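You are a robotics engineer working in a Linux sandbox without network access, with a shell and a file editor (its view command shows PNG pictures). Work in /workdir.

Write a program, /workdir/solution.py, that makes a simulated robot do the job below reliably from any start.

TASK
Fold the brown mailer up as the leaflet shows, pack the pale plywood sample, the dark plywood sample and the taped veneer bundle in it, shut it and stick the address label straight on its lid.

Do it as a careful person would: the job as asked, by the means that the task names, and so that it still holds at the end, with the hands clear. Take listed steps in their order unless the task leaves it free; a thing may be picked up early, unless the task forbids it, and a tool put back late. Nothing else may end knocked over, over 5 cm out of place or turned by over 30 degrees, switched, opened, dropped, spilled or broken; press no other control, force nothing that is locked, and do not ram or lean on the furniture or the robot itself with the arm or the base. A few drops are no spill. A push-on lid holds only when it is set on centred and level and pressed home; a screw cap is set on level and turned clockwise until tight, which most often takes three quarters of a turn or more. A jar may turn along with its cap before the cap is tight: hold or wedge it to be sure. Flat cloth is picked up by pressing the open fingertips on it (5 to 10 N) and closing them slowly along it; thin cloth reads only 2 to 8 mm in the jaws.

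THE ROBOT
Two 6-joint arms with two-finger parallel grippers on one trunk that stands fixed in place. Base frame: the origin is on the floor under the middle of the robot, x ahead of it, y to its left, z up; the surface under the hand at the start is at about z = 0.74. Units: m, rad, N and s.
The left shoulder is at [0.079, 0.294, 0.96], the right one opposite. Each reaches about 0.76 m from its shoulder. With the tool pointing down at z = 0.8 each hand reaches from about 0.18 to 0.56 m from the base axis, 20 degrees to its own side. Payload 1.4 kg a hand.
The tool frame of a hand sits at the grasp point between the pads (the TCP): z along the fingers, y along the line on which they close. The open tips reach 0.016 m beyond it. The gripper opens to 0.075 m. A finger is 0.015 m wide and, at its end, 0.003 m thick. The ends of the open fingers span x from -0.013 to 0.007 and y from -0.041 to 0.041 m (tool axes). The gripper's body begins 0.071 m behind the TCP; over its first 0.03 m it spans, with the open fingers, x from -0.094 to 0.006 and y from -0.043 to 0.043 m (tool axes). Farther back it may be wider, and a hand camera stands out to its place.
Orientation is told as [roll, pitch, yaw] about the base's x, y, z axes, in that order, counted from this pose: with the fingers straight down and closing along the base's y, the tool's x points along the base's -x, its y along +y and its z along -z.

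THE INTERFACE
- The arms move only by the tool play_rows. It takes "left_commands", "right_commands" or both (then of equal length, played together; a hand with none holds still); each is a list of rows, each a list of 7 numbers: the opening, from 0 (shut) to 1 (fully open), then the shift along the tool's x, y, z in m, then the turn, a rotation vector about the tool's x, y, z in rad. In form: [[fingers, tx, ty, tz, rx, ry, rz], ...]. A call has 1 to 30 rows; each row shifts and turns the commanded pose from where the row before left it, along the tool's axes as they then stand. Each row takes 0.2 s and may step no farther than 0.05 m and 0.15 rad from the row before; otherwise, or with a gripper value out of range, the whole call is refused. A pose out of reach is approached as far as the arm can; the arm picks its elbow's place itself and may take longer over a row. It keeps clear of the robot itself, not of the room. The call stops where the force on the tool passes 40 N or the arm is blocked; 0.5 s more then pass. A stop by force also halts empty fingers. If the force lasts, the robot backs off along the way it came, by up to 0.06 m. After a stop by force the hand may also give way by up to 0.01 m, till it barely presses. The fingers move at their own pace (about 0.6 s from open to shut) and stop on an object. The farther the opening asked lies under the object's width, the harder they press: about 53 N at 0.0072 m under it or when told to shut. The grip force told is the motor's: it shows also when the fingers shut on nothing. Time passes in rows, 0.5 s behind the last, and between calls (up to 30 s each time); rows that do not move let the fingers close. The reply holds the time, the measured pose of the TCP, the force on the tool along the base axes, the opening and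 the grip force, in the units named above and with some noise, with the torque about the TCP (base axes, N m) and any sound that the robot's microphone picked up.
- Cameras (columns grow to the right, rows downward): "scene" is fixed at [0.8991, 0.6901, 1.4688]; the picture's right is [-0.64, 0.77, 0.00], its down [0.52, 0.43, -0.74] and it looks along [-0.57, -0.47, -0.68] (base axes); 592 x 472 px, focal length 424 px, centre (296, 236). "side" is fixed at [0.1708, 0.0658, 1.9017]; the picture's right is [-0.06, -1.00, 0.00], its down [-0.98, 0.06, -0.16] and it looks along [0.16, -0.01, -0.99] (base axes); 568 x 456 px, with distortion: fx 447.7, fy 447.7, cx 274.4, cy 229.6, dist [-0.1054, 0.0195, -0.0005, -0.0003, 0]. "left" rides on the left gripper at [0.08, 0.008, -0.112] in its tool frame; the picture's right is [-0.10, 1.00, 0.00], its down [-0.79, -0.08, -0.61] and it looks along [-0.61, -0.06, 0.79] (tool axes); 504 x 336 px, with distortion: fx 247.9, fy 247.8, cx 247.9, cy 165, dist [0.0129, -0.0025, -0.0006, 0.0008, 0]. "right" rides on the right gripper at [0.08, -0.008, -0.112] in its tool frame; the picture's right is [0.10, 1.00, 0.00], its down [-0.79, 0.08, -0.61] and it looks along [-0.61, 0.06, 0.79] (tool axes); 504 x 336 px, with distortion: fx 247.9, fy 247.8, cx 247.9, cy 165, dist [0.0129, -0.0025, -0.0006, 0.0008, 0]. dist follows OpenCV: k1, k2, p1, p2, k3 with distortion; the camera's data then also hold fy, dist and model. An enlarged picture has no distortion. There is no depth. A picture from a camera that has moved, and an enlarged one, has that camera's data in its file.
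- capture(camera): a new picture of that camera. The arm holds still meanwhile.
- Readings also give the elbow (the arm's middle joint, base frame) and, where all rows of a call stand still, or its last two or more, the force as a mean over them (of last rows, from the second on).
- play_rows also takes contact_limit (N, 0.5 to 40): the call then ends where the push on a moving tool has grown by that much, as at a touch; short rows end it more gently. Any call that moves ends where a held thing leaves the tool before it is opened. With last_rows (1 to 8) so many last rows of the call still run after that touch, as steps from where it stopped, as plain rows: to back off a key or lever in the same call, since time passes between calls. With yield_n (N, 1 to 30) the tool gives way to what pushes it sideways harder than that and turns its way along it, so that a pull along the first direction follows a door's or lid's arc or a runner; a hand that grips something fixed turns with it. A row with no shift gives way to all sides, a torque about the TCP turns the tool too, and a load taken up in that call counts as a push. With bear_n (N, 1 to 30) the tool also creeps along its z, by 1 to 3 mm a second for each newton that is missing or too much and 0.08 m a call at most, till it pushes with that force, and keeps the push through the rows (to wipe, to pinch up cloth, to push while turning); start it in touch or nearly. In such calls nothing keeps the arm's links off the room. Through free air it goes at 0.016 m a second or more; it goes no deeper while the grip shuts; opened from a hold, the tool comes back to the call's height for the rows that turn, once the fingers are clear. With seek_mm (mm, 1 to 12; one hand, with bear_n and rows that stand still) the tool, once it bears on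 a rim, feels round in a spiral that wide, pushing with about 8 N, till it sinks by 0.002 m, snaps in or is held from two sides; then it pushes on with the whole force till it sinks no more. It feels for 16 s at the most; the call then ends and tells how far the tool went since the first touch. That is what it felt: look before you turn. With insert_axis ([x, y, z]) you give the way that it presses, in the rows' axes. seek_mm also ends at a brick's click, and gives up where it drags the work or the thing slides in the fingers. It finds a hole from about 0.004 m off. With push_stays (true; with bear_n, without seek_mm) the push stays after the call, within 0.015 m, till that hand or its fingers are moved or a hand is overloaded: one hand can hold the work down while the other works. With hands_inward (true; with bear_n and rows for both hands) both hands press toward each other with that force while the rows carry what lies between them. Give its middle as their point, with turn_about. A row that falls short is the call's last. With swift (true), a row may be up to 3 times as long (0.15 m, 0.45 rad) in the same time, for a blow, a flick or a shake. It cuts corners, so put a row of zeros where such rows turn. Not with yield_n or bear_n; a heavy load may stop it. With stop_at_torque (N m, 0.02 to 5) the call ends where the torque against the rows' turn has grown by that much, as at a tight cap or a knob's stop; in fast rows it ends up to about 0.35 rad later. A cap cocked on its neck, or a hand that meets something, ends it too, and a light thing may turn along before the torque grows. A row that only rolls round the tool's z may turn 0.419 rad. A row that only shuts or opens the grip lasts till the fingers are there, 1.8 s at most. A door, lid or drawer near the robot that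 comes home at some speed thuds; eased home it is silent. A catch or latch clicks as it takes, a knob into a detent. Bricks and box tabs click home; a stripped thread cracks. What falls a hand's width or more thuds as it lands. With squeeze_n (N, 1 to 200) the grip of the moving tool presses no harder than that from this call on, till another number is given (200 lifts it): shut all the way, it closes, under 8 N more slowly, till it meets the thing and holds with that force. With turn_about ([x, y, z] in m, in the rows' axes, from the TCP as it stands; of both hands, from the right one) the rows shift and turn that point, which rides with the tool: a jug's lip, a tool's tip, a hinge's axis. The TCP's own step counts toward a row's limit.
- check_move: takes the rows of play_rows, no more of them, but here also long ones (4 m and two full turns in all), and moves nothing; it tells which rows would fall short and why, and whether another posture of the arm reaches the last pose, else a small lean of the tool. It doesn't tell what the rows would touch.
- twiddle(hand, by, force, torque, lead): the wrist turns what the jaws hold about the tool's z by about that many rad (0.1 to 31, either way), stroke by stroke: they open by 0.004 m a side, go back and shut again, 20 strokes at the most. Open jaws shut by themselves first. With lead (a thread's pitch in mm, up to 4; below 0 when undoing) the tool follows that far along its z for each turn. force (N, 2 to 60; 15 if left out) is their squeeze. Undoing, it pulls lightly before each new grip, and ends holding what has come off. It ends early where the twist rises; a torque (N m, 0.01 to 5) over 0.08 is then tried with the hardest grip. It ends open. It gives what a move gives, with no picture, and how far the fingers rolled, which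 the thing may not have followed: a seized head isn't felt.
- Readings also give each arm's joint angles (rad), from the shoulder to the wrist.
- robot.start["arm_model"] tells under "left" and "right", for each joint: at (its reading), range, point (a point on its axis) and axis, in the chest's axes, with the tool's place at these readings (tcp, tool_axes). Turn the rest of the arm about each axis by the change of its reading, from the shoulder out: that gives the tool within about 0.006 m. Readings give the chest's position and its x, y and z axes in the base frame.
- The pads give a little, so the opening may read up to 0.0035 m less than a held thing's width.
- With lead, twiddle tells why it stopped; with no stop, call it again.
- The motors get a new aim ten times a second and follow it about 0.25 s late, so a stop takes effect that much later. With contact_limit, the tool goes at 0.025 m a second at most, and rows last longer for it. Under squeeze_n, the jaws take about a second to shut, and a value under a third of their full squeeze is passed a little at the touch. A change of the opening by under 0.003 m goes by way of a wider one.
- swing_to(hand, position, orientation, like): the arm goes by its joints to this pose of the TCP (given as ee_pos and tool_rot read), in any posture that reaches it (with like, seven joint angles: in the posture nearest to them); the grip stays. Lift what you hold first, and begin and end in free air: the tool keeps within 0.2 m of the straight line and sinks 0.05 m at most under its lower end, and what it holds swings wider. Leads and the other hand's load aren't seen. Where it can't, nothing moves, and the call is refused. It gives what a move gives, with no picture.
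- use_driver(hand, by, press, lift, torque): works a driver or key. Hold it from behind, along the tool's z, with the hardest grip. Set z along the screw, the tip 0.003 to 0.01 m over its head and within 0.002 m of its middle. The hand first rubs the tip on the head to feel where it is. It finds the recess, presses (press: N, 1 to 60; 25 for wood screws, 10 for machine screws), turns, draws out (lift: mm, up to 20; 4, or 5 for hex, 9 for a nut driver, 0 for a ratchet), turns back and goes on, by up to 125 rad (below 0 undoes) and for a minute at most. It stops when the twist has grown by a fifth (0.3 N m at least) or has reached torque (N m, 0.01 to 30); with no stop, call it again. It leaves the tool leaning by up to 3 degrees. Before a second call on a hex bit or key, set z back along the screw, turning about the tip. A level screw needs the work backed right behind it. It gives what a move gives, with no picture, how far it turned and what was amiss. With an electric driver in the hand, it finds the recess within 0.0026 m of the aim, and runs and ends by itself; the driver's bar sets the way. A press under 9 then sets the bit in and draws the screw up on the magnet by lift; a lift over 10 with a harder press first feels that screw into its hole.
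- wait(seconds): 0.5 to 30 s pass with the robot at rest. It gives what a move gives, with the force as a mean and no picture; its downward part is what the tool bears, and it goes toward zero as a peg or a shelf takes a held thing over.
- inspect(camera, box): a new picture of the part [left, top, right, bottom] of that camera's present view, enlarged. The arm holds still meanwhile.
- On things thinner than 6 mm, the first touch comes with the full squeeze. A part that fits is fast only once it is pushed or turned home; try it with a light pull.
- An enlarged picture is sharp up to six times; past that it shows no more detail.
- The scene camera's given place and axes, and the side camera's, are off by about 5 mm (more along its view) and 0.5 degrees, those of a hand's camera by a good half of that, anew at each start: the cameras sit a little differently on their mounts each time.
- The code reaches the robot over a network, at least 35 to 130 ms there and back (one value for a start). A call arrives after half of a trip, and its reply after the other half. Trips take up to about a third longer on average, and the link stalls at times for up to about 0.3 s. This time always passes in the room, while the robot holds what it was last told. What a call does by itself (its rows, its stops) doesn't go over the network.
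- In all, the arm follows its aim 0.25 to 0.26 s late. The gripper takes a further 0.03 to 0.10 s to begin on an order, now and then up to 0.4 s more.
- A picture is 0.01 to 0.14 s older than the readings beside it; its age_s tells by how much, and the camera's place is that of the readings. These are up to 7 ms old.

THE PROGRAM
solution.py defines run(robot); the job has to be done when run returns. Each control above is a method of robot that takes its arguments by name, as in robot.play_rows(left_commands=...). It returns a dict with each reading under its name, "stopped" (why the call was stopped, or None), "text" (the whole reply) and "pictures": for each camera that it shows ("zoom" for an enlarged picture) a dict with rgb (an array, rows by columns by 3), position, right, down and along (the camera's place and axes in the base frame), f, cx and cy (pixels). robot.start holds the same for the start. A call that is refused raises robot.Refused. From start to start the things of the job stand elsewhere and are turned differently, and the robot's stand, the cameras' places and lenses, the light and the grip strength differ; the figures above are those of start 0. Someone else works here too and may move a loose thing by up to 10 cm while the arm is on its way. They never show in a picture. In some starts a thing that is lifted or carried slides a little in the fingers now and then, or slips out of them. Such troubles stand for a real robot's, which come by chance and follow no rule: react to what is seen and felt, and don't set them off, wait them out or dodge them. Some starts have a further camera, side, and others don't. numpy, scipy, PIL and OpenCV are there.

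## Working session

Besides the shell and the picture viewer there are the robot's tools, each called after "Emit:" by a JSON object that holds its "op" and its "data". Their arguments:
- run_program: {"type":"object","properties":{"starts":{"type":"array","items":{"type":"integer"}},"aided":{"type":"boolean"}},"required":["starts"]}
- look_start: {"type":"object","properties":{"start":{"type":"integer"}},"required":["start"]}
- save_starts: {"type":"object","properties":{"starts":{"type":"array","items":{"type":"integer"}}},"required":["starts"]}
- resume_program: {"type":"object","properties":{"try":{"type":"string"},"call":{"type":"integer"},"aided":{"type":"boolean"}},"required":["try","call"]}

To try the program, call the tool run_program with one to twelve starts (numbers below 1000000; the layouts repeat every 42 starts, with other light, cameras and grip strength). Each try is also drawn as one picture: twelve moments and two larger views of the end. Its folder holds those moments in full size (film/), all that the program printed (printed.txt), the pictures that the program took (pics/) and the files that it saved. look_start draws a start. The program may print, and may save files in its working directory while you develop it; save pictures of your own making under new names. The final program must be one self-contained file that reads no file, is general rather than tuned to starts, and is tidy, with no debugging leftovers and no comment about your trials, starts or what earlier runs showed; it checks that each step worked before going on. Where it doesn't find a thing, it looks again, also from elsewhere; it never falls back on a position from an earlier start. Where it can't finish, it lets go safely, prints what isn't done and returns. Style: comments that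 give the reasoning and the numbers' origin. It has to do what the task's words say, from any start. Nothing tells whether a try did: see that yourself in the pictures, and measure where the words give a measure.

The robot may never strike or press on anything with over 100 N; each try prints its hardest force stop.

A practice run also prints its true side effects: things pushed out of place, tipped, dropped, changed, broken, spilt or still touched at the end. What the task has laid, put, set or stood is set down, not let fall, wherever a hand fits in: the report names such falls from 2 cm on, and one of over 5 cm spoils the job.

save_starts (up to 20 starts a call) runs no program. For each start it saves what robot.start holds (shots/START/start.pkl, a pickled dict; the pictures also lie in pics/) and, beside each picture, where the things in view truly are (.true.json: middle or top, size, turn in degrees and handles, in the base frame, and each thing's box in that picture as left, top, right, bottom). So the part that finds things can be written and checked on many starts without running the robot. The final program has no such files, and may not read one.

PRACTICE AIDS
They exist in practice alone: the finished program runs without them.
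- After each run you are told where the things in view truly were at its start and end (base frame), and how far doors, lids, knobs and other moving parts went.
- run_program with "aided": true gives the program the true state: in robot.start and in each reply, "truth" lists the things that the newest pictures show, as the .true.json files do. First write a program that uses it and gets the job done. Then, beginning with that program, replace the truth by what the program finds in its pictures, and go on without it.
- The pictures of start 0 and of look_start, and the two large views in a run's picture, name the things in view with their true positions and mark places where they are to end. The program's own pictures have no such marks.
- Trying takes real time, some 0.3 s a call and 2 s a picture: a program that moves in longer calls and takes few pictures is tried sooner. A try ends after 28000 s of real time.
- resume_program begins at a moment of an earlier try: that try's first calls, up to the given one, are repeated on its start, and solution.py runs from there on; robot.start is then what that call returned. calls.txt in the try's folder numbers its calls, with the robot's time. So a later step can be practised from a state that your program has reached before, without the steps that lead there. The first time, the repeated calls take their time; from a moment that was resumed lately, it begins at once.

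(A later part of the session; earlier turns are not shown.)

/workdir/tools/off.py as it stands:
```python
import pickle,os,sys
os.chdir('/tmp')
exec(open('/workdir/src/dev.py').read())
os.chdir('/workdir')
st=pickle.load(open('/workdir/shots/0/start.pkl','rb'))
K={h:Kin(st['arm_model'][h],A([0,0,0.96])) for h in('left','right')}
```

```bash
cd /workdir; cat src/plan.py src/x19.py
```

```text
# ---- room for the hands ----
def half_planes(poly):
    hull=cv2.convexHull(A(poly,np.float32))[:,0]; d=np.roll(hull,-1,0)-hull; n=d[:,::-1]*[1,-1]/norm(d,axis=1)[:,None]
    return n.astype(np.float32),(n*hull).sum(1).astype(np.float32)
SIDES={n:half_planes(p[3]) for n,p in PANELS.items()}
# a finger as balls: x, z, radius (half its thickness there)
FINGER=A([(x,z,r) for z,r,xs in((6,2,(5,-9)),(-4,2.7,(4,-7,-16)),(-14,3.7,(3,-10,-22)),(-27,6.3,(1,-14,-28)),(-41,9.5,(-2,-20,-36)),(-55,11.5,(-5,-28,-52,-76))) for x in xs])
BODY=A([(x,y,-76,14) for x in(-80,-56,-32,-8) for y in(-31,0,31)]+[(-44,0,z,32) for z in(-108,-140,-172)]+[(82,0,-114,22),(50,0,-121,12),(20,0,-125,12)],float)
FOREARM=np.linspace(0,1,6)[:,None]; MOTOR=A([[45],[68]]); UPPER=A([[.5],[.75]])
RADIUS=np.r_[FINGER[:,2],FINGER[:,2],BODY[:,3],[34]*len(MOTOR),[38]*(len(FOREARM)+len(UPPER))].astype(np.float32)
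BEHIND=TIP[2]-np.r_[FINGER[:,1],FINGER[:,1],BODY[:,2],[-180]*len(MOTOR),[-250]*(len(FOREARM)+len(UPPER))]
WANT=np.clip(.11*BEHIND,1,20).astype(np.float32)
BULK=BEHIND>50
def balls(h,q,opening):
    p,R,O,W=fk(h,q); f=np.vstack([np.c_[FINGER[:,0],s*(opening/2+FINGER[:,2]),FINGER[:,1]] for s in(1,-1)]+[BODY[:,:3]])
    return np.concatenate([p[...,None,:]+f@np.swapaxes(R,-1,-2),O[...,4:5,:]-h*MOTOR*W[...,4:5,:],O[...,2:3,:]+FOREARM*(O[...,3:4,:]-O[...,2:3,:]),O[...,1:2,:]+UPPER*(O[...,2:3,:]-O[...,1:2,:])],-2).astype(np.float32)
class Block:
    def __init__(s,centre,yaw,half): s.c=A(centre,np.float32); s.R=rot(Z,yaw).astype(np.float32); s.half=A(half,np.float32)
    def away(s,P): return norm(np.maximum(np.abs((P-s.c)@s.R)-s.half,0),axis=-1)
CHEST=Block([0,0,885],0,[180,420,60])
def off_chest(h,q,opening):
    """the hand's clearance from the chest, as a share of what is wanted. The robot guards that by its own readings, so q is as read"""
    return ((CHEST.away(balls(h,q,opening))-RADIUS)/WANT)[...,BEHIND<200].min(-1)
def room(b,B,ang,touch=(),detail=False,metric=False):
    """the least clearance of each set of balls B, as a share of what is wanted; the finger ends may touch the panels in touch"""
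    gaps={'table':B[...,2]-TABLE,**{n:k.away(B) for n,k in b.blocks.items()}}; P=B.reshape(-1,3).T
    for n,(R,t) in fold(ang).items():
        side,reach=SIDES[n]; W=b.M@R@np.c_[np.r_[side.T,[0*reach]],Z]; d=W.T.astype(np.float32)@P-((b.c+b.M@t)@W+[*reach,1.5]).astype(np.float32)[:,None]
        gaps[n]=(np.sqrt(np.maximum(d[:-1].max(0),0)**2+d[-1]**2)-1.5).reshape(B.shape[:-1])
    for n in gaps.keys()&touch: gaps[n][...,BEHIND<touch[n]]=999
    if metric: return np.minimum.reduce(list(gaps.values())).min(-1)
    if detail: return {n:(round(float(((g-RADIUS)/WANT).min()),1),int(BEHIND[((g-RADIUS)/WANT).argmin()])) for n,g in gaps.items() if ((g-RADIUS)/WANT).min()<1}
    return ((np.minimum.reduce(list(gaps.values()))-RADIUS)/WANT).min(-1)
def apart(B,C,part=BULK):
    """the gap between each arm B[k] and the other arm C"""
    if not B.size: return np.zeros(B.shape[:-2])
    B=B[...,part,:]; C=C[part]; d=(B*B).sum(-1)[...,None]+(C*C).sum(-1)-2*B@C.T
    return (np.sqrt(np.maximum(d,0))-RADIUS[part,None]-RADIUS[part]).min((-1,-2))
def cramp(share): return np.where(share<.3,np.inf,4*np.maximum(1.3-share,0)**2)
def crowd(gap): return np.where(gap<25,np.inf,(np.maximum(70-gap,0)/25)**2)
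def rate(b,h,p,R,opening,ang,touch=(),pt=TIP):
    """joint angles, balls and cost of poses with the tool point pt at p; the cost is infinite where the arm can't be"""
    R=b.M@R; q,m=ik(h,b.c+p@b.M.T-R@pt-b.arm[h].cal[25:28],R); qr=q-b.arm[h].cal[:6]; m=deg(np.minimum(np.minimum(qr-LIM[:,0],LIM[:,1]-qr).min(-1),m+.05))
    ok=m>4; B=np.zeros((len(q),len(RADIUS),3),np.float32); cost=np.full(len(q),np.inf)
    if ok.any(): B[ok]=balls(h,q[ok],opening)+b.arm[h].cal[25:28].astype(np.float32); cost[ok]=cramp(room(b,B[ok],ang,touch))+(np.maximum(18-m[ok],0)/10)**2
    near=(cost<np.inf)&(B[:,BEHIND<200,0].min(-1,initial=999)<250)
    if near.any(): cost[near]+=cramp(off_chest(h,qr[near],opening))
    return q,B,cost
POSES=A([aim(t,az,r) for t in range(0,85,12) for az in np.arange(0,360,360/max(1,round(30*np.sin(rad(t))))) for r in range(0,360,15)])
class Stage:
    """a place of the finger tips, the creases' angles at that moment, and how much of the fingers may touch which panels"""
    fresh=False
    def __init__(s,p,ang,touch=(),opening=0,like=None): s.p=A(p,float); s.ang=ang; s.touch=touch; s.opening=opening; s.like=like
    def place(s,R): return s.p+0*R[:,0],s.like(R) if s.like else np.zeros(len(R))
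END=A([(x,y*r,z,r) for x,z,r in [(5,13.5,1.4),(-2,13.5,1.4),*FINGER[:14]] for y in(1,-1)],np.float32)
class Contact(Stage):
    """the shut fingers lie against the outer face of panel n at its point x, y, or gap short of it, with their tip or else their flank"""
    def __init__(s,n,x,y,ang,gap=0,also=(),most=13):
        s.R,t=fold(ang)[n]; s.at=A([x,y,0]); s.n=s.R[:,2]; s.gap=gap; s.most=most
        Stage.__init__(s,s.R@s.at+t,ang,{k:60 for k in(n,*also)})
    def off(s,R):
        L=(s.at+(END[:,:3]-TIP)@np.swapaxes(s.R.T@R,1,2)).astype(np.float32).reshape(-1,3); r=np.tile(END[:,3],len(R))
        over=np.any([(SIDES[k][0]@L[:,:2].T-SIDES[k][1][:,None]).max(0)<r for k in s.touch],0)
        return np.where(over,L[:,2]+r,0).reshape(len(R),-1).max(1,initial=0)
    def place(s,R): off=s.off(R); return s.p-(off+s.gap)[:,None]*s.n,np.where(off<s.most,(np.maximum(off-4,0)/(.3*s.most))**2,np.inf)
class Posed(Stage):
    """a stage of a few fixed ways of doing a step; goals has one goal for each way"""
    def __init__(s,goals,ang,touch=(),like=0): s.goals=goals; s.p=goals[0].p; s.ang=ang; s.touch=touch; s.opening=goals[0].g; s.like=like
def choices(b,h,stages):
    """for each stage the goals that this hand can take, their balls and cost, and the cost of coming from each goal of the stage before"""
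    out=[]; before=None
    for s in stages:
        if isinstance(s,Posed): R=A([g.R for g in s.goals]); p=A([g.p+g.R@(TIP-g.pt) for g in s.goals]); like=s.like+np.zeros(len(R))
        else: R=POSES[ik(h,b.c+b.M@s.p-b.M@POSES@TIP,b.M@POSES)[1]>0]; p,like=s.place(R) if len(R) else(R[:,0],A([]))
        k=np.flatnonzero(like<np.inf); q,B,c=rate(b,h,p[k],R[k],s.opening,s.ang,s.touch); c+=like[k]; keep=np.argsort(c)[:min(400,(c<np.inf).sum())]
        if not len(keep): return None
        k,q=k[keep],q[keep]; goals=[s.goals[i] if isinstance(s,Posed) else G(p[i],R[i],s.opening) for i in k]; step=None
        if s.fresh and before: step=np.zeros((len(before[0]),len(k)))
        elif before:
            turn=deg(np.arccos(np.clip((before[1].reshape(-1,9)@R[k].reshape(-1,9).T-1)/2,-1,1)))
            step=np.where(before[0][:,None]==k,0,np.inf) if isinstance(s,Posed) else np.where(turn<33,turn/30+(turn/25)**2,np.inf)
            swing=np.abs(before[2][:,None]-q[:,3:]).max(-1); step+=np.where(swing<1.2,(np.maximum(swing-.4,0)/.25)**2,np.inf)
        out.append((goals,B[keep],c[keep],step)); before=k,R[k],q[:,3:]
    return out
def chain(options,other=None,held=99):
    """the cheapest way through the stages (Viterbi): its cost and the goal at each"""
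    total=None; back=[]
    for i,(_,B,c,step) in enumerate(options):
        if step is not None: t=total[:,None]+step; back.append(t.argmin(0)); c=c+t.min(0)
        if other is not None and i<held: ok=c<np.inf; c=c.copy(); c[ok]+=crowd(apart(B[ok],other))
        total=c
    way=[total.argmin()]
    for j in back[::-1]: way.append(j[way[-1]])
    return total.min(),[o[0][i] for o,i in zip(options,way[::-1])]
SPOTS=A([(x,y,4.5) for x in(-66,-44,-22,0,22,44,66) for y in(-44,-22,0,22,33,44)])
LEAN=A([aim(t,az,r) for t in(0,14,26,36,46,52) for az in range(0,360,15) for r in(0,180) if t or not r]); LEANS={o:LEAN for o in(40,56,72)}
def holders(b,h,stages,near,most=40):
    """ways for a hand to press on the base through these stages, the better and unlike ones first"""
    found=[]; angs=list({str(s.ang):s.ang for s in stages}.values()); angs.sort(key=lambda a:-sum(a.values())); angs.append({n:a+20*(n[1:] in('fe','be') and a>45) for n,a in angs[0].items()}); tips=A([b.c+b.M@s.p for s in stages],np.float32)
    for o,R in LEANS.items():
        p=np.repeat(SPOTS,len(R),0); R=np.tile(R,(len(SPOTS),1,1)); q,B,c=rate(b,h,p,R,o,angs[0],{'base':20}); worst=np.zeros(len(c))
        c+=near(p,o)+(1+R[:,2,2])*8; ok=np.flatnonzero(c<np.inf)
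        c[ok]+=(np.maximum(110-(norm(B[ok][:,BULK,None]-tips,axis=-1).min(-1)-RADIUS[BULK]).min(-1),0)/25)**2; ok=ok[np.argsort(c[ok])[:500]]
        for ang in angs: worst[ok]=np.maximum(worst[ok],cramp(room(b,B[ok],ang,{'base':20})))
        found+=[(c[i]+2*worst[i],G(p[i],R[i],o),B[i]) for i in ok if worst[i]<np.inf]
    out=[]
    for f in sorted(found,key=lambda f:f[0]):
        if all(np.abs(f[2]-e[2])[BEHIND<200].max()>45 for e in out): out.append(f)
        if len(out)==most: break
    return out
class Handle:
    """a grip from above on the front wall or a back ear, by which that wall is set to the angles up"""
    def __init__(s,n,up,x,y,beta,cam): s.n,s.up,s.x,s.y,s.beta,s.cam=n,up,x,y,beta,cam; s.wall='fw' if n=='fw' else 'bw'
    def __repr__(s): return f'{s.n}/{s.x},{s.y}/{s.beta}/{s.cam}'
    def goal(s,ang,o=0,back=0,F=(0,0,0)):
        k=-1 if s.n=='fw' else 1; R,t=fold(ang)[s.n]; Q=rot(R[:,2],np.sign(s.x)*s.beta)@frame(-k*R[:,1],s.cam*R[:,0])
        g=G(R@[s.x,k*s.y,1.5]+t-back*Q[:,2],Q,o,F); g.handle=s; return g
    def states(s,ang):
        """the creases' angles on the way up"""
        steps=int(abs(s.up[s.wall]-ang[s.wall])/18)+1
        return [bent(ang,**{k:ang[k]+(a-ang[k])*i/steps for k,a in s.up.items()}) for i in range(steps+1)]
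    def eased(s,ang):
        """the angles through which the wall is let back to where it will rest"""
        top=bent(ang,**s.up)
        if s.n=='fw': return [bent(top,fw=min(top['fw'],max(ang['fw'],87)))]*3
        return [bent(top,bw=a) for a in np.linspace(top['bw'],max(ang['bw'],sprung(top['bw'])),3)]
    def path(s,ang,o=3):
        """pairs of goal and angles: above the grip, at it, up with the wall, and away again"""
        A0,*rest=s.states(ang)
        return [(s.goal(A0,28,d),A0) for d in(55,0)]+[(s.goal(e,o),e) for e in rest]+[(s.goal(e,28,55),e) for e in s.eased(ang)[::2]]
def handle_stages(ang,n,up):
    if n=='fw': spots=[(x,98,abs(x)/40-.8) for x in(-62,-32,32,62)]; betas=range(-50,51,10); upright=0
    else: s=1 if n[0]=='r' else -1; spots=[(s*132,98,0),(s*142,96,.2),(s*143,83,.5)]; upright=(ang['bw']+up['bw'])/2-90; betas=range(-130,31,8)
    ways,like=zip(*[(Handle(n,up,x,y,beta,cam),k+((beta-upright)/40)**2) for x,y,k in spots for beta in betas for cam in(1,-1) if abs(beta-upright)<60]); paths=[w.path(ang) for w in ways]
    return [Posed([p[i][0] for p in paths],e,{n:60},A(like)/len(paths[0])) for i,(_,e) in enumerate(paths[0])]
def handles(b,h,stages,n,up,most=30):
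    """ways for a hand to hold the mailer from above by its front wall or a back ear, through these stages"""
    own=handle_stages(b.ang,n,up); rated=[rate(b,h,A([g.p for g in s.goals]),A([g.R for g in s.goals]),s.opening,s.ang,s.touch) for s in own]
    B=rated[-3][1]; c=rated[-3][2].copy(); worst=np.max([r[2] for r in rated],0); ok=np.flatnonzero(worst<np.inf)
    if not len(ok): return []
    for ang in {str(s.ang):s.ang for s in stages}.values(): c[ok]=np.maximum(c[ok],cramp(room(b,B[ok],bent(ang,**up),{n:60})))
    c+=worst+own[0].like*len(own)
    return [(c[i],own[-3].goals[i],B[i]) for i in np.argsort(c)[:most] if c[i]<np.inf]
def by_front(angle): return 'fw',{'fw':angle,'tilt':0}
def by_ear(n,angle=90): return n,{'bw':angle,n:88}
def team(b,stages,near,best=(np.inf,),held=99):
    """which hand works and in what poses, and how the other holds the base down"""
    for h in NAME:
        options=choices(b,h,stages)
        if not options: continue
        alone=chain(options)[0]
        if alone>=best[0]: continue
        for c,g,B in holders(b,-h,stages[:held],near) if callable(near) else handles(b,-h,stages,*near):
            if c+alone>=best[0]: break
            total,Rs=chain(options,B,held)
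            if c+total<best[0]: best=c+total,h,g,stages,Rs
    return best
def travel(b,h,g,opening=None,load=0):
    """takes a hand to a goal in free air: straight by the joints if that is clear, else by way of one or two other postures"""
    a=b.arm[h]; R=b.M@g.R if isinstance(g,G) else None; o=a.g if opening is None else opening; rng=np.random.default_rng(0)
    q1=g if R is None else a.solve(b.c+b.M@g.p-R@g.pt,R,ik(h,b.c+b.M@g.p-R@g.pt,R)[0])[0]; other=b.balls(-h)
    def free(Q):
        B=balls(h,Q+a.cal[:6],max(o,a.g))+a.cal[25:28].astype(np.float32); share=np.minimum.reduce([room(b,B,b.ang),off_chest(h,Q,max(o,a.g)),(apart(B,other,BEHIND>15)-10)/45])
        if load:
            p,R,_,_=fk(h,Q+a.cal[:6]); L=(p+R@TIP+a.cal[25:28]).astype(np.float32)[...,None,:]+0*B; share=np.minimum(share,(room(b,L,b.ang,metric=True)-load)/10)
        return share
    ends=free(A([a.q,q1])); u=np.linspace(0,1,17)[1:-1,None,None]
    def clear(q0,q1,s0,s1):
        far=want*2.5*np.abs(q1-q0).max(-1); need=np.minimum(np.minimum(s0-.1+u[...,0]*far,s1-.1+(1-u[...,0])*far),want)
        return (free(q0+u*(q1-q0))>=need).all(0)
    d=lambda p,q:norm(p-q,axis=-1); way=None
    for want in(1.6,1.1,.7):
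        if clear(a.q[None],q1[None],*ends)[0]: way=[q1]; break
        V=np.clip(a.q+rng.random((500,1))*(q1-a.q)+rng.normal(0,1,(500,6))*rng.uniform(.1,.7,(500,1))-[0,.2,.2,0,0,0],LIM[:,0]+.1,LIM[:,1]-.1)
        V=V[free(V)>want][:160]; first=clear(a.q,V,ends[0],2); last=clear(V,q1,2,ends[1])
        pairs=sorted((d(a.q,V[i])+d(V[i],V[j])+d(V[j],q1)+.3*(i!=j),i,j) for i in np.flatnonzero(first) for j in np.flatnonzero(last))
        way=next(([V[i],V[j],q1] for _,i,j in pairs[:150] if i==j or clear(V[i][None],V[j][None],2,2)[0]),None)
        if way: break
    else: raise Blocked(f'no way {NAME[h]} {ends} {first.sum()} {last.sum()}')
    b.joints({h:way},o)
    if a.astray or np.abs(a.qm-a.q).max()>.025: b.anchor(h)
LK=open('fits.pkl','wb')
def survey(b):
    """finds the blank, learns the arms' errors from it, and maps the table"""
    b.set(400,0,-90); b.joints({h:AWAY for h in NAME},75); views=[snap(b,c) for c in b.fixed]; pose,score,n=find_flat(views); b.set(*pose); log('POSE',pose,round(score,2),n)
    if score<.4: raise Short('the flat mailer was not found')
    for c,v in zip(b.fixed,views): b.fixed[c]=sight(v,pose,np.diag(1/v.spread**2),16)[0]; v.R,v.p=v.moved(b.fixed[c])
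    b.blocks['far']=Block([840,0,880],0,[300,900,140])
    for h,a in b.arm.items():
        own=[]; good=0
        for q in(*LOOKS,WATCH): b.joints({h:q}); own.append(snap(b,NAME[h])); good+=learn(a,own[-1],pose)
        for spot in[(0,0),(0,180),(-140,0),(140,0),(0,-60)]:
            if good>8: break
            try: alone(b,h); gaze(b,h,b.c+b.M@[*spot,0],300)
            except Short: continue
            own.append(snap(b,NAME[h])); good+=learn(a,own[-1],pose)
        for v in own: v.R,v.p=true_camera(h,v.q,v.play,a.cal)
        b.joints({h:AWAY}); views+=own+list(gazes(b,[(400,-430*h),(520,-330*h)],430)); b.joints({h:AWAY}); log('LEARNT',good,len(own))
    del b.blocks['far']; found=find_samples(views,footprint(b,5)); label,score=find_label(views); log('FOUND',found,label,score)
    if len(found)<3 or score<1:
        views+=gazes(b,[(x,y) for y in(520,300,-300,-520) for x in(280,560)],380); b.joints({h:AWAY for h in NAME}); found=find_samples(views,footprint(b,5)); label,score=find_label(views); log('FOUND',found,label,score)
    if len(found)<3 or score<1: raise Short('the samples and the label were not all found')
    for n,(p,_) in zip(SAMPLES,found): note(b,n,p)
    note_label(b,label); known=footprint(b,12)|np.any([k.away(GRID*[1,1,0]+k.c*Z)<(45 if n=='feeder' else 20) for n,k in b.blocks.items()],0); b.blocks['clutter']=Clutter(views,known); park(b)
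def note_label(b,pose):
    c=A([*pose[:2],LABEL_Z]); b.things['label']=A(pose); b.blocks['label']=Block(c,pose[2],[45,57,10]); b.blocks['feeder']=Block([*(c+38*rot(Z,pose[2])@Y)[:2],777],pose[2],[72,71,44])
def retreat(b):
    """after a step has gone wrong, each hand near the mailer stops pressing, lets go and draws back along its fingers"""
    for h in NAME:
        if norm(b.at(h)[:2])>300 or b.at(h)[2]>260: continue
        a=b.arm[h]; g=b.goal(h).but(p=b.at(h),F=0*Z,g=min(75,a.opening+14*(a.opening>1 or b.laid))); g.g*=not(b.label and h==RIGHT)
        for e,k in((g,dict(squeeze_n=200)),(backed(b,h,g,70),dict(v=20))):
            try: b.go({h:e},**k)
            except Short: pass
    b.held={}
    for h in in_turn(b):
        try: park(b,h)
        except Short: a=b.arm[h]; a.qm=WATCH.copy(); a.rest(); b.anchor(h)
def look(b):
    """brings the mailer's pose and angles up to date. If they don't fit the pictures, it takes wider ones, and more from above"""
    b.ang=settled(A([0,0,0,*map(b.ang.get,UNKNOWNS[3:])]),b.latched); shut=b.ang['l']>75; locked=[s+k for s in b.latched for k in LATCHED]+['rlw','llw']*int(shut)
    likely=[n for n in CREASES if abs(b.ang[n]-b.known[n])>5 and n not in locked]; guess=A([*b.c[:2],b.yaw,*map(b.ang.get,UNKNOWNS[3:])]); state=guess
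    for margin,above,enough in((45,'side' not in b.fixed,.85),(220,False,2),(70,True,.78),(70,True,.75)):
        part=(b.c+outline_of(b.ang)[::4,None]@b.M.T+margin*BOTH_WAYS).reshape(-1,3); views=[snap(b,c,part) for c in(*b.fixed,'left','right')]
        for h in NAME if above else():
            try: alone(b,h); gaze(b,h,b.c+40*Z,380); views+=[snap(b,c,part) for c in(NAME[h],'scene')]
            except Short: pass
        if above: park(b)
        for v in views: prepare(v,[k for n,k in b.blocks.items() if n in SAMPLES],b.blocks['clutter'])
        state,share=fit_mailer(views,state,likely,locked); b.set(*state[:3]); b.ang=settled(state,b.latched); record(b,views,guess,share,likely,locked)
        if share>enough: b.known=dict(b.ang); return
    raise Short('the mailer is not recognised')
def record(b,views,guess,share,likely,locked):
    o=''
    if 'brown mailer' in b.th:
        m=b.th['brown mailer']; o=f" err{A([*(b.c[:2]-A(m['centre'][:2])*1000),(b.yaw-m['yaw']+180)%360-180])} "+' '.join(f'{k}{b.ang[k]-a:+.0f}' for k,a in b.real.items() if abs(b.ang[k]-a)>4 and k not in locked)
    log('ANG',b.last['t'],f'q{share:.2f}',A([*b.c[:2],b.yaw]).round(),' '.join(f'{k}={v:.0f}' for k,v in b.ang.items() if abs(v)>2 and k not in locked),o)
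    pickle.dump(dict(t=b.last['t'],views=[dict(pic={**v.pic,'rgb':cv2.imencode('.png',v.pic['rgb'])[1]},R=v.R,p=v.p,spread=v.spread,open=cv2.imencode('.png',v.open)[1]) for v in views],guess=guess,likely=likely,locked=locked,pose=(*b.c[:2],b.yaw),ang=b.ang,real=b.real,th=b.th,packed=b.packed,things=b.things,clutter=b.blocks['clutter'].gap.astype(np.float16),table=b.blocks['clutter'].table),LK); LK.flush()
def swept(b,way,grow):
    """the cells that the mailer passes over on this way, and those within grow of where it ends"""
    return np.any([footprint(moved(b,p),22) for p in way]+[footprint(moved(b,way[-1]),grow)],0)
def lying_in(b,cells): return [n for n in SAMPLES if n not in b.packed and cells[b.blocks[n].away(GRID+(TABLE+9)*Z)==0].any()]
def spare_places(b,n,used):
    """free places on the table for sample n, on its own side and off the cells in used"""
    gap=np.minimum(cv2.distanceTransform((~used).astype(np.uint8),cv2.DIST_L2,5),cv2.distanceTransform(b.blocks['clutter'].table&~footprint(b,15),cv2.DIST_L2,5)-2)*CELL
    side=np.sign(b.things[n][1]-b.c[1]); cells=GRID[::4,::4].reshape(-1,3)+(TABLE+9)*Z; free=np.min([lookup(gap,cells)]+[k.away(cells)-22 for m,k in b.blocks.items() if m!=n],0)
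    cost=np.where((free>52)&(cells[:,1]*side>0),norm((cells[:,:2]-[380,side*450])/[100,110],axis=1)**2+(np.maximum(75-free,0)/20)**2,np.inf)
    return [((*cells[i,:2],yaw),0,cost[i]) for i in np.argsort(cost)[:8] if cost[i]<8 for yaw in(0,60,120)]
def plan_step(b,op,parts):
    """the cheapest of these parts of a step: its cost, its name and the work, ready to be done"""
    works={n:op(b,n) for n in parts}; cost,n=min((next(w),n) for n,w in works.items()); return cost,n,works[n]
def restage(b,op,parts,good,cost):
    """slides the mailer to where the arms can do a step better, after setting aside the samples in the way; False if there's no such place"""
    best=min(cost-2,30),None; began=time.process_time()
    for way in routes(b):
        if time.process_time()-began>(60 if best[1] is None and cost==np.inf else 20): break
        used=swept(b,way,75); aside=lying_in(b,used)*(op is not pack) or lying_in(b,swept(b,way,22)); c=moved(b,way[-1]); c.blocks={n:k for n,k in b.blocks.items() if n not in aside}
        if(len(way)==1 and not aside)or not all(spare_places(b,n,used) for n in aside): continue
        there=plan_step(c,op,parts)[0]; log('  there',way[-1],aside,round(there,1))
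        if there<best[0]: best=there,way,used,aside
        if there<good: break
    if best[1] is None: return False
    _,way,used,aside=best
    for n in sorted(aside,key=lambda n:-abs(b.things[n][1])): transfer(b,n,spare_places(b,n,used))
    if len(way)>1: park(b); slide(b,way)
    park(b); look(b); return True
def perform(b,op,parts,good,elsewhere):
    if elsewhere and op is not label: restage(b,op,parts,good,np.inf)
    for moves in range(5):
        cost,n,work=plan_step(b,op,parts); log('cost',n,round(cost,1))
        if cost<good or moves==4 or op is label or not restage(b,op,parts,good,cost): break
    if cost==np.inf: raise Short('the arms find no way')
    next(work,None)
def posed(b,**k): c=copy.copy(b); c.ang=bent(b.ang,**k); return c
def front_wall(b,n): return push(b,(front_pushes(b,g) for g in(144,140,136)),near_hinge,most=9,dwell=10)
def back_ear(b,n): return push(b,[flat_ear_pushes(posed(b,fw=100),n)],by_front(100),18,3,dwell=8,lift=34)
def front_ear(b,n): return push(b,[ear_pushes(posed(b,fw=87),n,136)],by_front(87),20,3,dwell=8)
def wing(b,n): return push(b,[wing_pushes(b,n)],by_front(88),16,4,dwell=12)
def tuck(b,n): return twist(b,'tf',tuck_ways(),[[{'tf':g,'l':-8},{'l':0,'tf':.6*g-3}] for g in(95,88,80)],press=3)
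def pack(b,n):
    low=[np.sign(x) for x,_,z in b.packed.values() if z<10]; slots=[(30*s,3,0) for s in(1,-1) if s not in low]
    if len(low)==len(b.packed): slots+=[(30*s,21,3) for s in low]+[(0,21,0)]*(len(low)==2)
    places=[(b.world(x,8,90),z,c) for x,z,c in slots]; cost=plan_transfer(b,n,places)[0]; awkward=cost>12 and min(c.min() for _,c in takes(b,n).values())>1; yield 11 if awkward else min(cost,29)
    if awkward or cost==np.inf: return transfer(b,n,spare_places(b,n,footprint(b,90)))
    b.packed[n]=transfer(b,n,places); del b.blocks[n]
def shut(b,n):
    """the shut mailer can't be slid any more, so it has to stand well for the label too"""
    c=posed(b,l=90,tf=90); work=close(b); cost=plan_label(c)[0]; yield cost if cost==np.inf else max(next(work),cost/2)
    next(work,None)
def label(b,n):
    yield 0
    stick(b)
def under(**least): return lambda b:[n for n in least if b.ang[n]<least[n]]
STEPS=[('crease the front wall',under(fw=14),lambda b,n:raise_by_ear(b,n,10),6),
       ('raise the front wall',under(fw=66),front_wall,12),
       ('fold the back ears',under(rbe=68,lbe=68),back_ear,4.5),
       ('raise the back wall',lambda b:['rbe','lbe']*(b.ang['bw']<36),lambda b,n:erect(b,n),13),
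       ('fold the front ears',under(rfe=66,lfe=66),front_ear,6),
       ('raise the sides',under(row=15,low=15),lambda b,n:raise_flap(b,n[0]),5),
       ('roll the sides in',lambda b:[n+'ow' for n in'rl' if n not in b.latched],lambda b,n:roll(b,n[0]),6.5),
       ('pack the samples',lambda b:[n for n in SAMPLES if n not in b.packed],pack,12),
       ('fold the wings',lambda b:under(rlw=91,llw=91)(b)*(b.ang['l']<50),wing,8),
       ('fold the tuck flap',under(tf=38),tuck,9),
       ('shut the lid',lambda b:['l']*int(b.ang['bw']+b.ang['l']<170),shut,7),
       ('stick the label',lambda b:['label']*(b.askew is None),label,99)]
def run(robot):
    b=Rig(robot); tries={}; failed=None
    try: survey(b); look(b)
    except Short as e: return log('FAIL',e)
    while time.process_time()<900:
        name,parts,op,good=next(((name,todo(b),op,good) for name,todo,op,good in STEPS if todo(b)),[None]*4); key=name,len(parts or'')
        if name is None or tries.get(key)==4: break
        tries[key]=tries.get(key,0)+1; log('STEP',name,b.last['t'])
        try: perform(b,op,parts,good,failed==key); failed=None; park(b)
        except Short as e: log('RETRY',e); failed=key if isinstance(e,Blocked) or tries[key]>1 else None; retreat(b)
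        try: look(b)
        except Short as e: return log('FAIL',e)
    log('FAIL' if name else'END',name,list(tries.values()),round(time.process_time()))
```

```bash
cd /workdir; sed -n 1,200p src/ops.py
```

```text
STIFF={'fw':.45,'bw':.5,'l':.45,'tf':.43,'fe':.145,'be':.145,'ow':.3,'wt':.3,'iw':.3,'lw':.27}
def stiffness(n): return STIFF.get(n) or STIFF[n[1:]]
def moment(n,th,rest): return 1000*stiffness(n)*rad(max(0,min(th-rest,.36*th+10)))
def sprung(th): return max(0,min(.6*th,.75*(th-18)))
def bent(ang,**k): return dict(ang,**k)
class Hinge:
    """the crease of panel n, abreast of its point x, y"""
    def __init__(s,ang,n,x,y):
        parent,at,out,_=PANELS[n]; R,t=fold(ang)[parent]; s.r=(A([x,y])-at)@out; s.name=n; s.x,s.y=x,y
        s.c=R@[*(A([x,y])-s.r*A(out)),1.5]+t; s.e=R@[*out,0]; s.n=R[:,2]
    def out(s,th): return s.e*np.cos(rad(th))+s.n*np.sin(rad(th))
    def at(s,th,r,off): return s.c+r*s.out(th)-(off+1.5)*s.out(th+90)
    def polar(s,p,off):
        a,b=(p-s.c)@s.e,(p-s.c)@s.n; r=np.hypot(a,b); return (deg(np.arctan2(b,a)+np.arcsin(min(1,(off+1.5)/r)))+90)%360-90,r
def between(x,xs,Rs):
    u=np.interp(x,xs,range(len(xs))); i=min(int(u),len(xs)-2); return Rs[i]@expm((u-i)*logm(Rs[i].T@Rs[i+1]))
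def grab(b,h,w,N=12):
    """takes hold of a handle, sets its wall upright and leans on it"""
    (above,_),(at,_),*way=w.path(b.ang,0)[:-2]; travel(b,h,above,28); b.go({h:at},v=14); b.grip(h,0,hold=3,squeeze_n=50); b.show('grab',[h]); b.held[h]=w,dict(b.ang)
    if w.n=='fw': return b.go({h:[at.but(g=0,F=-6*Z),way[-1][0].but(F=-N*Z)]},v=8,w=.06,tag='handle')
    for g,ang in way:
        th=ang['bw']; _,y,z=g.p-[0,61.5,1.5]; M=moment('bw',th,b.ang['bw'])+30*np.cos(rad(th))-80; down=np.clip(M/max(-y,1),4,11 if y<2 else 5)
        b.go({h:g.but(F=[0,-np.clip((M+down*y)/z,0,.35*down+1.5),-down])},v=6,w=.06,tag='erect')
    if N: b.go({h:g.but(F=-N*Z)},tag='handle',hold=1)
def backed(b,h,g,far):
    """the goal g drawn back along the fingers, or more upward where the arm can't follow that"""
    home=b.M.T@unit([60,-300*h,TABLE]-b.c); ways=[g.by(*far*unit(d)) for d in(-g.R[:,2],Z-g.R[:,2],Z,Z+.5*home,Z+home)]; R=b.M@g.R
    return max(ways,key=lambda e:min(.05,b.arm[h].solve(b.c+b.M@e.p-R@e.pt,R,ik(h,b.c+b.M@e.p-R@e.pt,R)[0])[1]))
def hold(b,h,g,N=19):
    if hasattr(g,'handle'): return grab(b,h,g.handle)
    travel(b,h,backed(b,h,g,45),g.g); b.go({h:g.by(0,0,10)}); b.go({h:g.by(0,0,0)},v=6); b.go({h:g.but(F=-N*Z)},tag='hold')
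def unhold(b,h,far=45,fast=False):
    """a wall that nothing holds fast is eased back to where it rests, since it overshoots if it snaps back"""
    if h in b.held:
        w,before=b.held.pop(h); angs=w.eased(before)[:1 if fast else 3]
        b.go({h:[w.goal(e,F=-3*Z) for e in angs]},v=7,w=.07,tag='ease'); b.go({h:w.goal(angs[-1],28)},rows=4,squeeze_n=200); return b.go({h:w.goal(angs[-1],28,55)},v=20)
    g=b.goal(h).but(F=0*Z); b.go({h:[g,backed(b,h,g,far)]})
def in_turn(b):
    """the order in which the hands leave: the upper one first, but an arm that reaches across before the one whose place it takes"""
    return sorted(NAME,key=lambda h:(apart(balls(h,WATCH,75),b.balls(-h),BEHIND>15)<80,-b.at(h)[2]))
def park(b,*hands):
    for h in hands or in_turn(b):
        if np.abs(b.arm[h].q-WATCH).max()>.001: travel(b,h,WATCH,0 if b.label and h==RIGHT else 75)
        if b.arm[h].astray or np.abs(b.arm[h].qm-b.arm[h].q).max()>.02: b.anchor(h)
def alone(b,h):
    """the other hand gets out of the way of one that works alone"""
    if np.abs(b.arm[-h].q-AWAY).max()>.001: travel(b,-h,AWAY,75)
def sweep(b,h,p,Rs,offs,rest,step,most):
    """carries the finger round the crease. The arm is soft, so it leans on with most of the crease's force, and adds what its lag shows to be missing"""
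    H=p.H; aimed=None; th=p.ths[0]; extra=0; along=lambda a,v:np.interp(a,p.ths,v); shift=lambda a:A([along(a,v) for v in p.shifts.T])
    for i in range(24):
        th,r=H.polar(b.at(h)-shift(th if aimed is None else aimed),along(th+step/2,offs))
        if th>p.ths[-1]-2: break
        if aimed is not None:
            lag=aimed-th
            if extra>=most and lag>.8*asked: break
            extra=np.clip(extra+.02*most*(lag-1)*r/50,-.3*most,most)
        aimed=min(th+step,p.ths[-1]+2); asked=aimed-th; mid=(th+2*aimed)/3; want=along(aimed,p.radii)
        F=(.75*moment(H.name,aimed,rest)/want+extra)*(H.out(mid+90)-H.out(mid)*np.tan(rad(12*np.clip((r-want)/5+1,0,1.6))))
        b.go({h:G(H.at(aimed,r+np.clip(want-r,-5,3),along(aimed,offs))+shift(aimed),between(aimed,p.ths,Rs),0,F)},v=8,tag=f'{H.name}{th:.0f}r{r:.0f}x{extra:.0f}')
    return th
class Push:
    """a fold by one finger tip: the way in, the sweep from first to goal with the tip at the panel's points spot(angle), and the way back out"""
    def __init__(s,b,n,spot,first,goal,enter,leave,also=(),along=lambda th:{}):
        s.H=Hinge(b.ang,n,*spot(first)); s.k=len(enter); s.ths=np.linspace(first,goal,int((goal-first)/24)+2); s.axis=np.cross(s.H.e,s.H.n)
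        hinges=[Hinge(bent(b.ang,**along(th)),n,*spot(th)) for th in s.ths]; s.radii=[e.r for e in hinges]; s.shifts=A([e.c-s.H.c for e in hinges])
        s.after=bent(b.ang,**{n:max(sprung(goal),b.ang[n]) if goal>100 else goal-6}); back=np.linspace(goal,s.after[n],4)[1:]
        at=lambda th,gap,where:Contact(n,*where,bent(b.ang,**{n:th},**along(th)),gap,also,most=np.interp(th,[60,110],[30,13]) if also else 13)
        s.stages=enter+[at(th,0,spot(th)) for th in s.ths]+[at(th,gap,spot(goal)) for th,gap in zip(back,(1,2,10))]+leave(s.after)
def plan_push(b,pushes,near):
    best=(np.inf,)
    for p in pushes: best=team(b,p.stages,(lambda P,o:near(P,o,p)) if callable(near) else near,best)
    if len(best)==1: return best
    return *best,[p for p in pushes if p.stages is best[3]][0]
def pause(b,seconds):
    while seconds>0: b.last={**b.last,**b.r.wait(seconds=min(30,seconds))}; seconds-=30
    b.truth()
def push(b,pushes,near,step=11,most=7,dwell=0,lift=0):
    plan=(np.inf,)
    for ways in pushes:
        if len(plan)==1: plan=plan_push(b,ways,near)
    yield plan[0]
    cost,h,g,stages,goals,p=plan; n=p.H.name; rest=b.ang[n]; j=p.k+len(p.ths); log('plan',n,round(cost,1),NAME[h],p.H.x,'hold',getattr(g,'handle',g.p),g.R[:,2].round(1),g.g)
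    travel(b,h,goals[0],0); hold(b,-h,g)
    if lift: e=g.handle.goal(bent(b.ang,fw=84)); b.go({-h:[e,e.by(0,0,lift)]},v=8,w=.07,tag='lift')
    for i,(s,e) in enumerate(zip(stages[1:p.k+1],goals[1:]),1):
        if lift and i==p.k: b.go({-h:[g.handle.goal(bent(b.ang,fw=87)),g.but(g=0,F=-12*Z)]},v=6,w=.07,tag='lower')
        if e.p[2]<9 and not isinstance(s,Contact): b.exact(h,e,1.5,v=15,tag='in')
        else: b.go({h:e.but(F=.6*s.n*moment(n,s.ang[n],rest)/norm(e.p-p.H.c)) if isinstance(s,Contact) else e},v=10 if isinstance(s,Contact) else 20,tag='in')
    sweep(b,h,p,[e.R for e in goals[p.k:j]],[s.off(e.R[None])[0] for s,e in zip(stages[p.k:j],goals[p.k:])],rest,step,most)
    pause(b,dwell); b.show('top'); F=b.goal(h).F
    b.go({h:[e.but(F=u*norm(F)*s.n) for e,s,u in zip(goals[j:j+3],stages[j:],(.35,.12,0))]},v=9,tag='out'); b.go({h:goals[j+3:]},v=25); unhold(b,-h); b.ang=bent(b.ang,**{n:p.after[n]})
def front_pushes(b,goal=140):
    r=b.ang['fw']; a=bent(b.ang,fw=max(r,14)); out=[]
    for x in(45,-45,22,-22,68,-68):
        enter=[Stage([x,-142,60],b.ang),Stage([x,-138,8],b.ang),Stage([x,-119,6.5+max(0,r-20)*.6],a,{'fw':12})] if r<40 else [Stage([x,-135,80],b.ang),Contact('fw',x,-108,b.ang,14)]
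        out.append(Push(b,'fw',lambda th:(x,np.interp(th,[32,70,100,140],[-114,-108,-108,-114])),max(r+8,32) if r<40 else r,goal,enter,lambda e:[Stage([x,-105,100],e)]))
    return out
def flat_ear_pushes(b,n,goal=145):
    s=1 if n[0]=='r' else -1; r=b.ang[n]; out=[]
    for y in(88,):
        enter=[Stage([s*190,y,60],b.ang),Stage([s*176,y,11],b.ang),Stage([s*145,y,11],bent(b.ang,**{n:max(r,25)}),{n:30})]
        out.append(Push(b,n,lambda th:(s*np.interp(th,[30,70],[143,145]),y),max(r+8,30),goal,enter,lambda e:[Stage([s*135,y,100],e)]))
    return out
def plan_erect(b,n):
    """the wrist can't follow the wall through a right angle, so it takes two or three strokes"""
    for stroke in(60,52,44):
        ang=bent(b.ang,fw=87,tilt=0); stages=[]; starts=[]
        while ang['bw']<47:
            top=min(90,ang['bw']+stroke); more=handle_stages(ang,*by_ear(n,top)); more[0].fresh=True; starts.append(len(stages)); stages+=more; ang=bent(ang,bw=sprung(top))
        plan=team(b,stages,by_front(87))
        if plan[0]<25: return *plan[:3],[plan[4][i] for i in starts]
    return np.inf,
def erect(b,n,dwell=14):
    """raises the back wall by its ear n while the other hand holds the front wall"""
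    plan=plan_erect(b,n); yield plan[0]
    cost,h,g,strokes=plan; log('plan erect',round(cost,1),NAME[h],[e.handle for e in strokes],'hold',g.handle); travel(b,h,strokes[0],28); hold(b,-h,g); guess=bent(b.ang,fw=87,tilt=0)
    for e in strokes:
        b.ang=dict(guess); grab(b,h,e.handle,0); pause(b,dwell); b.show('top'); unhold(b,h); guess['bw']=sprung(e.handle.up['bw'])
    unhold(b,-h); b.ang=bent(guess,bw=.8*guess['bw'])
def ear_pushes(b,n,goal=150):
    """the finger slides down the ear as it folds it, which draws the wall in; a level finger would push the wall back out"""
    s=1 if n[0]=='r' else -1; k=1 if n[1]=='b' else -1; r=b.ang[n]; out=[]
    for y in((80,) if k>0 else(88,98)):
        H=Hinge(b.ang,n,s*150,k*y); clear=lambda e:Stage(H.at(e[n],H.r+12,28)+45*Z,e)
        out.append(Push(b,n,lambda th:(s*150,k*np.interp(th,[70,goal],[y,75])),r,goal,[clear(b.ang),Contact(n,s*150,k*y,b.ang,16)],lambda e:[clear(e)]))
    return out
def near_hinge(P,o,p):
    d=P-p.H.c; lever=np.abs(d@p.axis)/o; return np.where(lever<1.65,7*lever**2,np.inf)+norm(d[:,:2],axis=1)/80+abs(o-60)/20
def ear_pose(way,t,o,y,F=0,bend=0):
    s,k,cam,beta=way; out=k*Y; R0=frame(-Z*np.cos(rad(beta))-cam*X*np.sin(rad(beta)),cam*X); Q=rot(rot(k*X,t)@Y,-s*bend); crease=A([s*100,k*y,1.5])
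    return G(crease+Q@[s*22,0,1.2+5*np.sin(rad(beta))],Q@rot(k*X,t)@R0,o,-F*Z,TIP-Y*np.sign(R0[:,1]@out)*(o/2+1.2))
def ear_stages(b,n,top):
    k=1 if n=='bw' else -1; rest=b.ang[n]; t0=max(-2.4,rest-20); ways=[(s,k,cam,beta) for s in(1,-1) for cam in(1,-1) for beta in(20,26,32,38)]; like=A([((w[3]-28)/12)**2+b.shun.get(w[:3],0) for w in ways])
    touch={e+p:45 for e in'rl' for p in(n[0]+'e','ow','lw')}; stages=[Posed([ear_pose(w,t0,70,58).by(0,0,45+rest*.6) for w in ways],b.ang,touch,like)]
    return ways,stages+[Posed([ear_pose(w,t,o,y) for w in ways],bent(b.ang,**{n:max(rest,t+rest-max(t0,0))}),touch) for t,o,y in[(t0,70,58)]+[(t,55,63) for t in np.linspace(t0,top,5)[1:]]]
def plan_ear(b,n):
    best=(np.inf,)
    for top in(60,50,40):
        ways,stages=ear_stages(b,n,top); k=ways[0][1]; plan=team(b,stages,lambda P,o:norm((P-[0,k*30,0])[:,:2],axis=1)/60+abs(o-56)/20)
        if plan[0]+(60-top)/4<best[0]: best=plan[0]+(60-top)/4,plan[1],plan[2],ways[stages[0].goals.index(plan[4][0])],top
        if best[0]<(70-top)/4+2: break
    return best
def take_ear(b,h,way,rest,top):
    """pinches an ear up off the table, clamps it edge to edge and tilts it, and its wall with it, to top"""
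    a=b.arm[h]; P=lambda *e:ear_pose(way,*e); up=rot(way[1]*X,rest)@Z
    for i,dip in enumerate((-3.6,-2.5,-4.1,-3)):
        t=dip if rest<5 else rest-4
        b.go({h:P(t,69,58).by(*12*up)}); b.exact(h,P(t,69,57).by(0,0,4),v=5); b.go({h:P(t,69,57,6)},rows=2)
        b.go({h:P(t,60,58,8)},rows=2,squeeze_n=10); b.go({h:P(t,62,58,8).but(g=52)},tag='shut'); t+=7
        b.go({h:P(t,a.opening,121-a.opening,8).but(g=50)},w=.035,tag='tilt'); b.go({h:P(t,55,64.6,5).but(g=43)},rows=3,hold=1,squeeze_n=35,tag='clamp')
        for goal in np.linspace(t,top,int((top-t)/15)+2)[1:]:
            if a.opening<49: break
            b.go({h:P(goal,55,64.6-goal/20,5).but(g=43).by(0,0,goal/40)},w=.05,tag='tilt'); t=goal
        log('EAR',i,a.opening)
        if a.opening>49: return
        drop_ear(b,h,way,t,20)
    b.shun[way[:3]]=b.shun.get(way[:3],0)+3; raise Short('ear slips')
def drop_ear(b,h,way,t,far=55):
    if b.arm[h].opening>49: b.go({h:ear_pose(way,t,55,64.6,0,13).but(g=43).by(0,0,1.5)},w=.07,tag='bend')
    e=ear_pose(way,t,62,63,0,13*(b.arm[h].opening>49)).by(0,0,1.5); b.go({h:e},squeeze_n=200,tag='open'); b.go({h:e.but(p=e.p-20*e.R[:,2])},v=8,tag='off'); b.go({h:e.but(p=e.p-far*e.R[:,2])})
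def raise_by_ear(b,n,dwell=20):
    plan=plan_ear(b,n); yield plan[0]
    cost,h,g,way,top=plan; log('plan ear',n,round(cost,1),NAME[h],way,top,'hold',g.p,g.R[:,2].round(1),g.g); rest=b.ang[n]
    travel(b,h,ear_pose(way,0,70,58).by(0,0,45+rest*.6),70); hold(b,-h,g); take_ear(b,h,way,rest,top); pause(b,dwell); t=.55*top-3
    b.go({h:ear_pose(way,t,55,63,2).but(g=43).by(0,0,1.5)},w=.07,tag='back'); drop_ear(b,h,way,t); unhold(b,-h); b.ang=bent(b.ang,**{n:.45*top})
def some(P): return P[np.linspace(0,len(P)-1,5).astype(int)]
def haul(b,P):
    """slides the flat blank along the poses P by one of its ears"""
    best=(np.inf,)
    for n in('bw','fw'):
        ways,stages=ear_stages(b,n,max(12,b.ang[n]+10)); last=stages[-1]
        for h in NAME:
            cost=lambda b,s:rate(b,h,A([g.p+g.R@(TIP-g.pt) for g in s.goals]),A([g.R for g in s.goals]),s.opening,s.ang,s.touch)
            c=stages[0].like+np.max([cost(b,s)[2] for s in stages],0)
            if c.min()>=best[0]: continue
            qs,_,cs=zip(*[cost(moved(b,p),last) for p in some(P)])
            c=c+np.max([*cs,cost(moved(b,P[-1]),stages[0])[2]],0)+np.where(np.abs(np.diff(qs,axis=0)).max((0,2))>1.5,np.inf,0)
            if c.min()<best[0]: best=c.min(),h,ways[c.argmin()],b.ang[n]
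    yield best[0]
    cost,h,way,rest=best; top=max(12,rest+10); log('plan haul',round(cost,1),NAME[h],way,P[0],P[-1]); alone(b,h); travel(b,h,ear_pose(way,0,70,58).by(0,0,45+rest*.6),70); take_ear(b,h,way,rest,top)
    g=ear_pose(way,top-4,55,64).but(g=43).by(0,0,4); b.go({h:[b.into(g,p) for p in P]},v=15,w=.07,tag='haul',tries=0); b.set(*P[-1]); drop_ear(b,h,way,top-8)
def moved(b,pose): c=copy.copy(b); c.set(*pose); return c
RAISE=((15,4,4,45,55,1.2),(35,6,6,45,55,1.5),(60,7,6,45,55,1.7),(80,7,6,45,55,2),(90,8,7,45,55,2.5))
ROLL=((90,28,12,42,55,3),(90,52,13,38,48,3.5),(90,74,13,35,40,4),(90,90,15,33,32,5),(90,90,35,35,22,4.5),(90,90,55,39,12,4),(90,89,72,43,4,3.5),(90,78,93,45,0,3.5),(90,74,104,45,0,3))
class Flap:
    """stages of a hand at side flap n. The inner finger pushes the inner wall at r from its crease, and the outer finger comes to back the outer wall"""
    def __init__(s,b,n,handle):
        s.n=n; s.s=1 if n=='r' else -1; s.ways=[(beta,cam,y) for beta in(0,10,20,30,40) for cam in(-1,1) for y in(0,-12,-22)]; s.stages=[]; s.now=bent(b.ang,**handle[1])
    def add(s,x,z,t,o,ang,F=(0,0)):
        goals=[]
        for beta,cam,y in s.ways:
            R=rot(Y,s.s*t)@rot(X,beta)@frame(-Z,cam*Y); goals.append(G([s.s*x,y,z],R,o,[s.s*F[0],0,F[1]],TIP-Y*np.sign(s.s*R[0,1])*o/2))
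        s.stages.append(Posed(goals,ang,{s.n+k:70 for k in('ow','wt','iw','fe','be')},A([(beta/30)**2+abs(y+10)/24 for beta,_,y in s.ways])/10))
    def push(s,ow,wt,iw,r,t,f,gap=0):
        ang=bent(s.now,**{s.n+k:a for k,a in zip(('ow','wt','iw'),(ow,wt,iw))}); R,t0=fold(ang)[s.n+'iw']; x,_,z=(R@[s.s*(173.1+r),0,-1.5-gap]+t0)*[s.s,1,1]
        across=105+np.interp(wt+iw,[65,87,105],[7,3,0])-x; t=max(t,(wt+iw<100)*min(55,deg(np.arctan2(z-46,across))))
        s.add(x,z,t,(ow>85)*np.clip(across/np.cos(rad(t)),0,75),ang,f*(R[:,2]*[s.s,1,1])[::2])
def raise_flap(b,n,lift=34):
    """the mailer is lifted by its front wall, so that a finger gets under the flat flap"""
```

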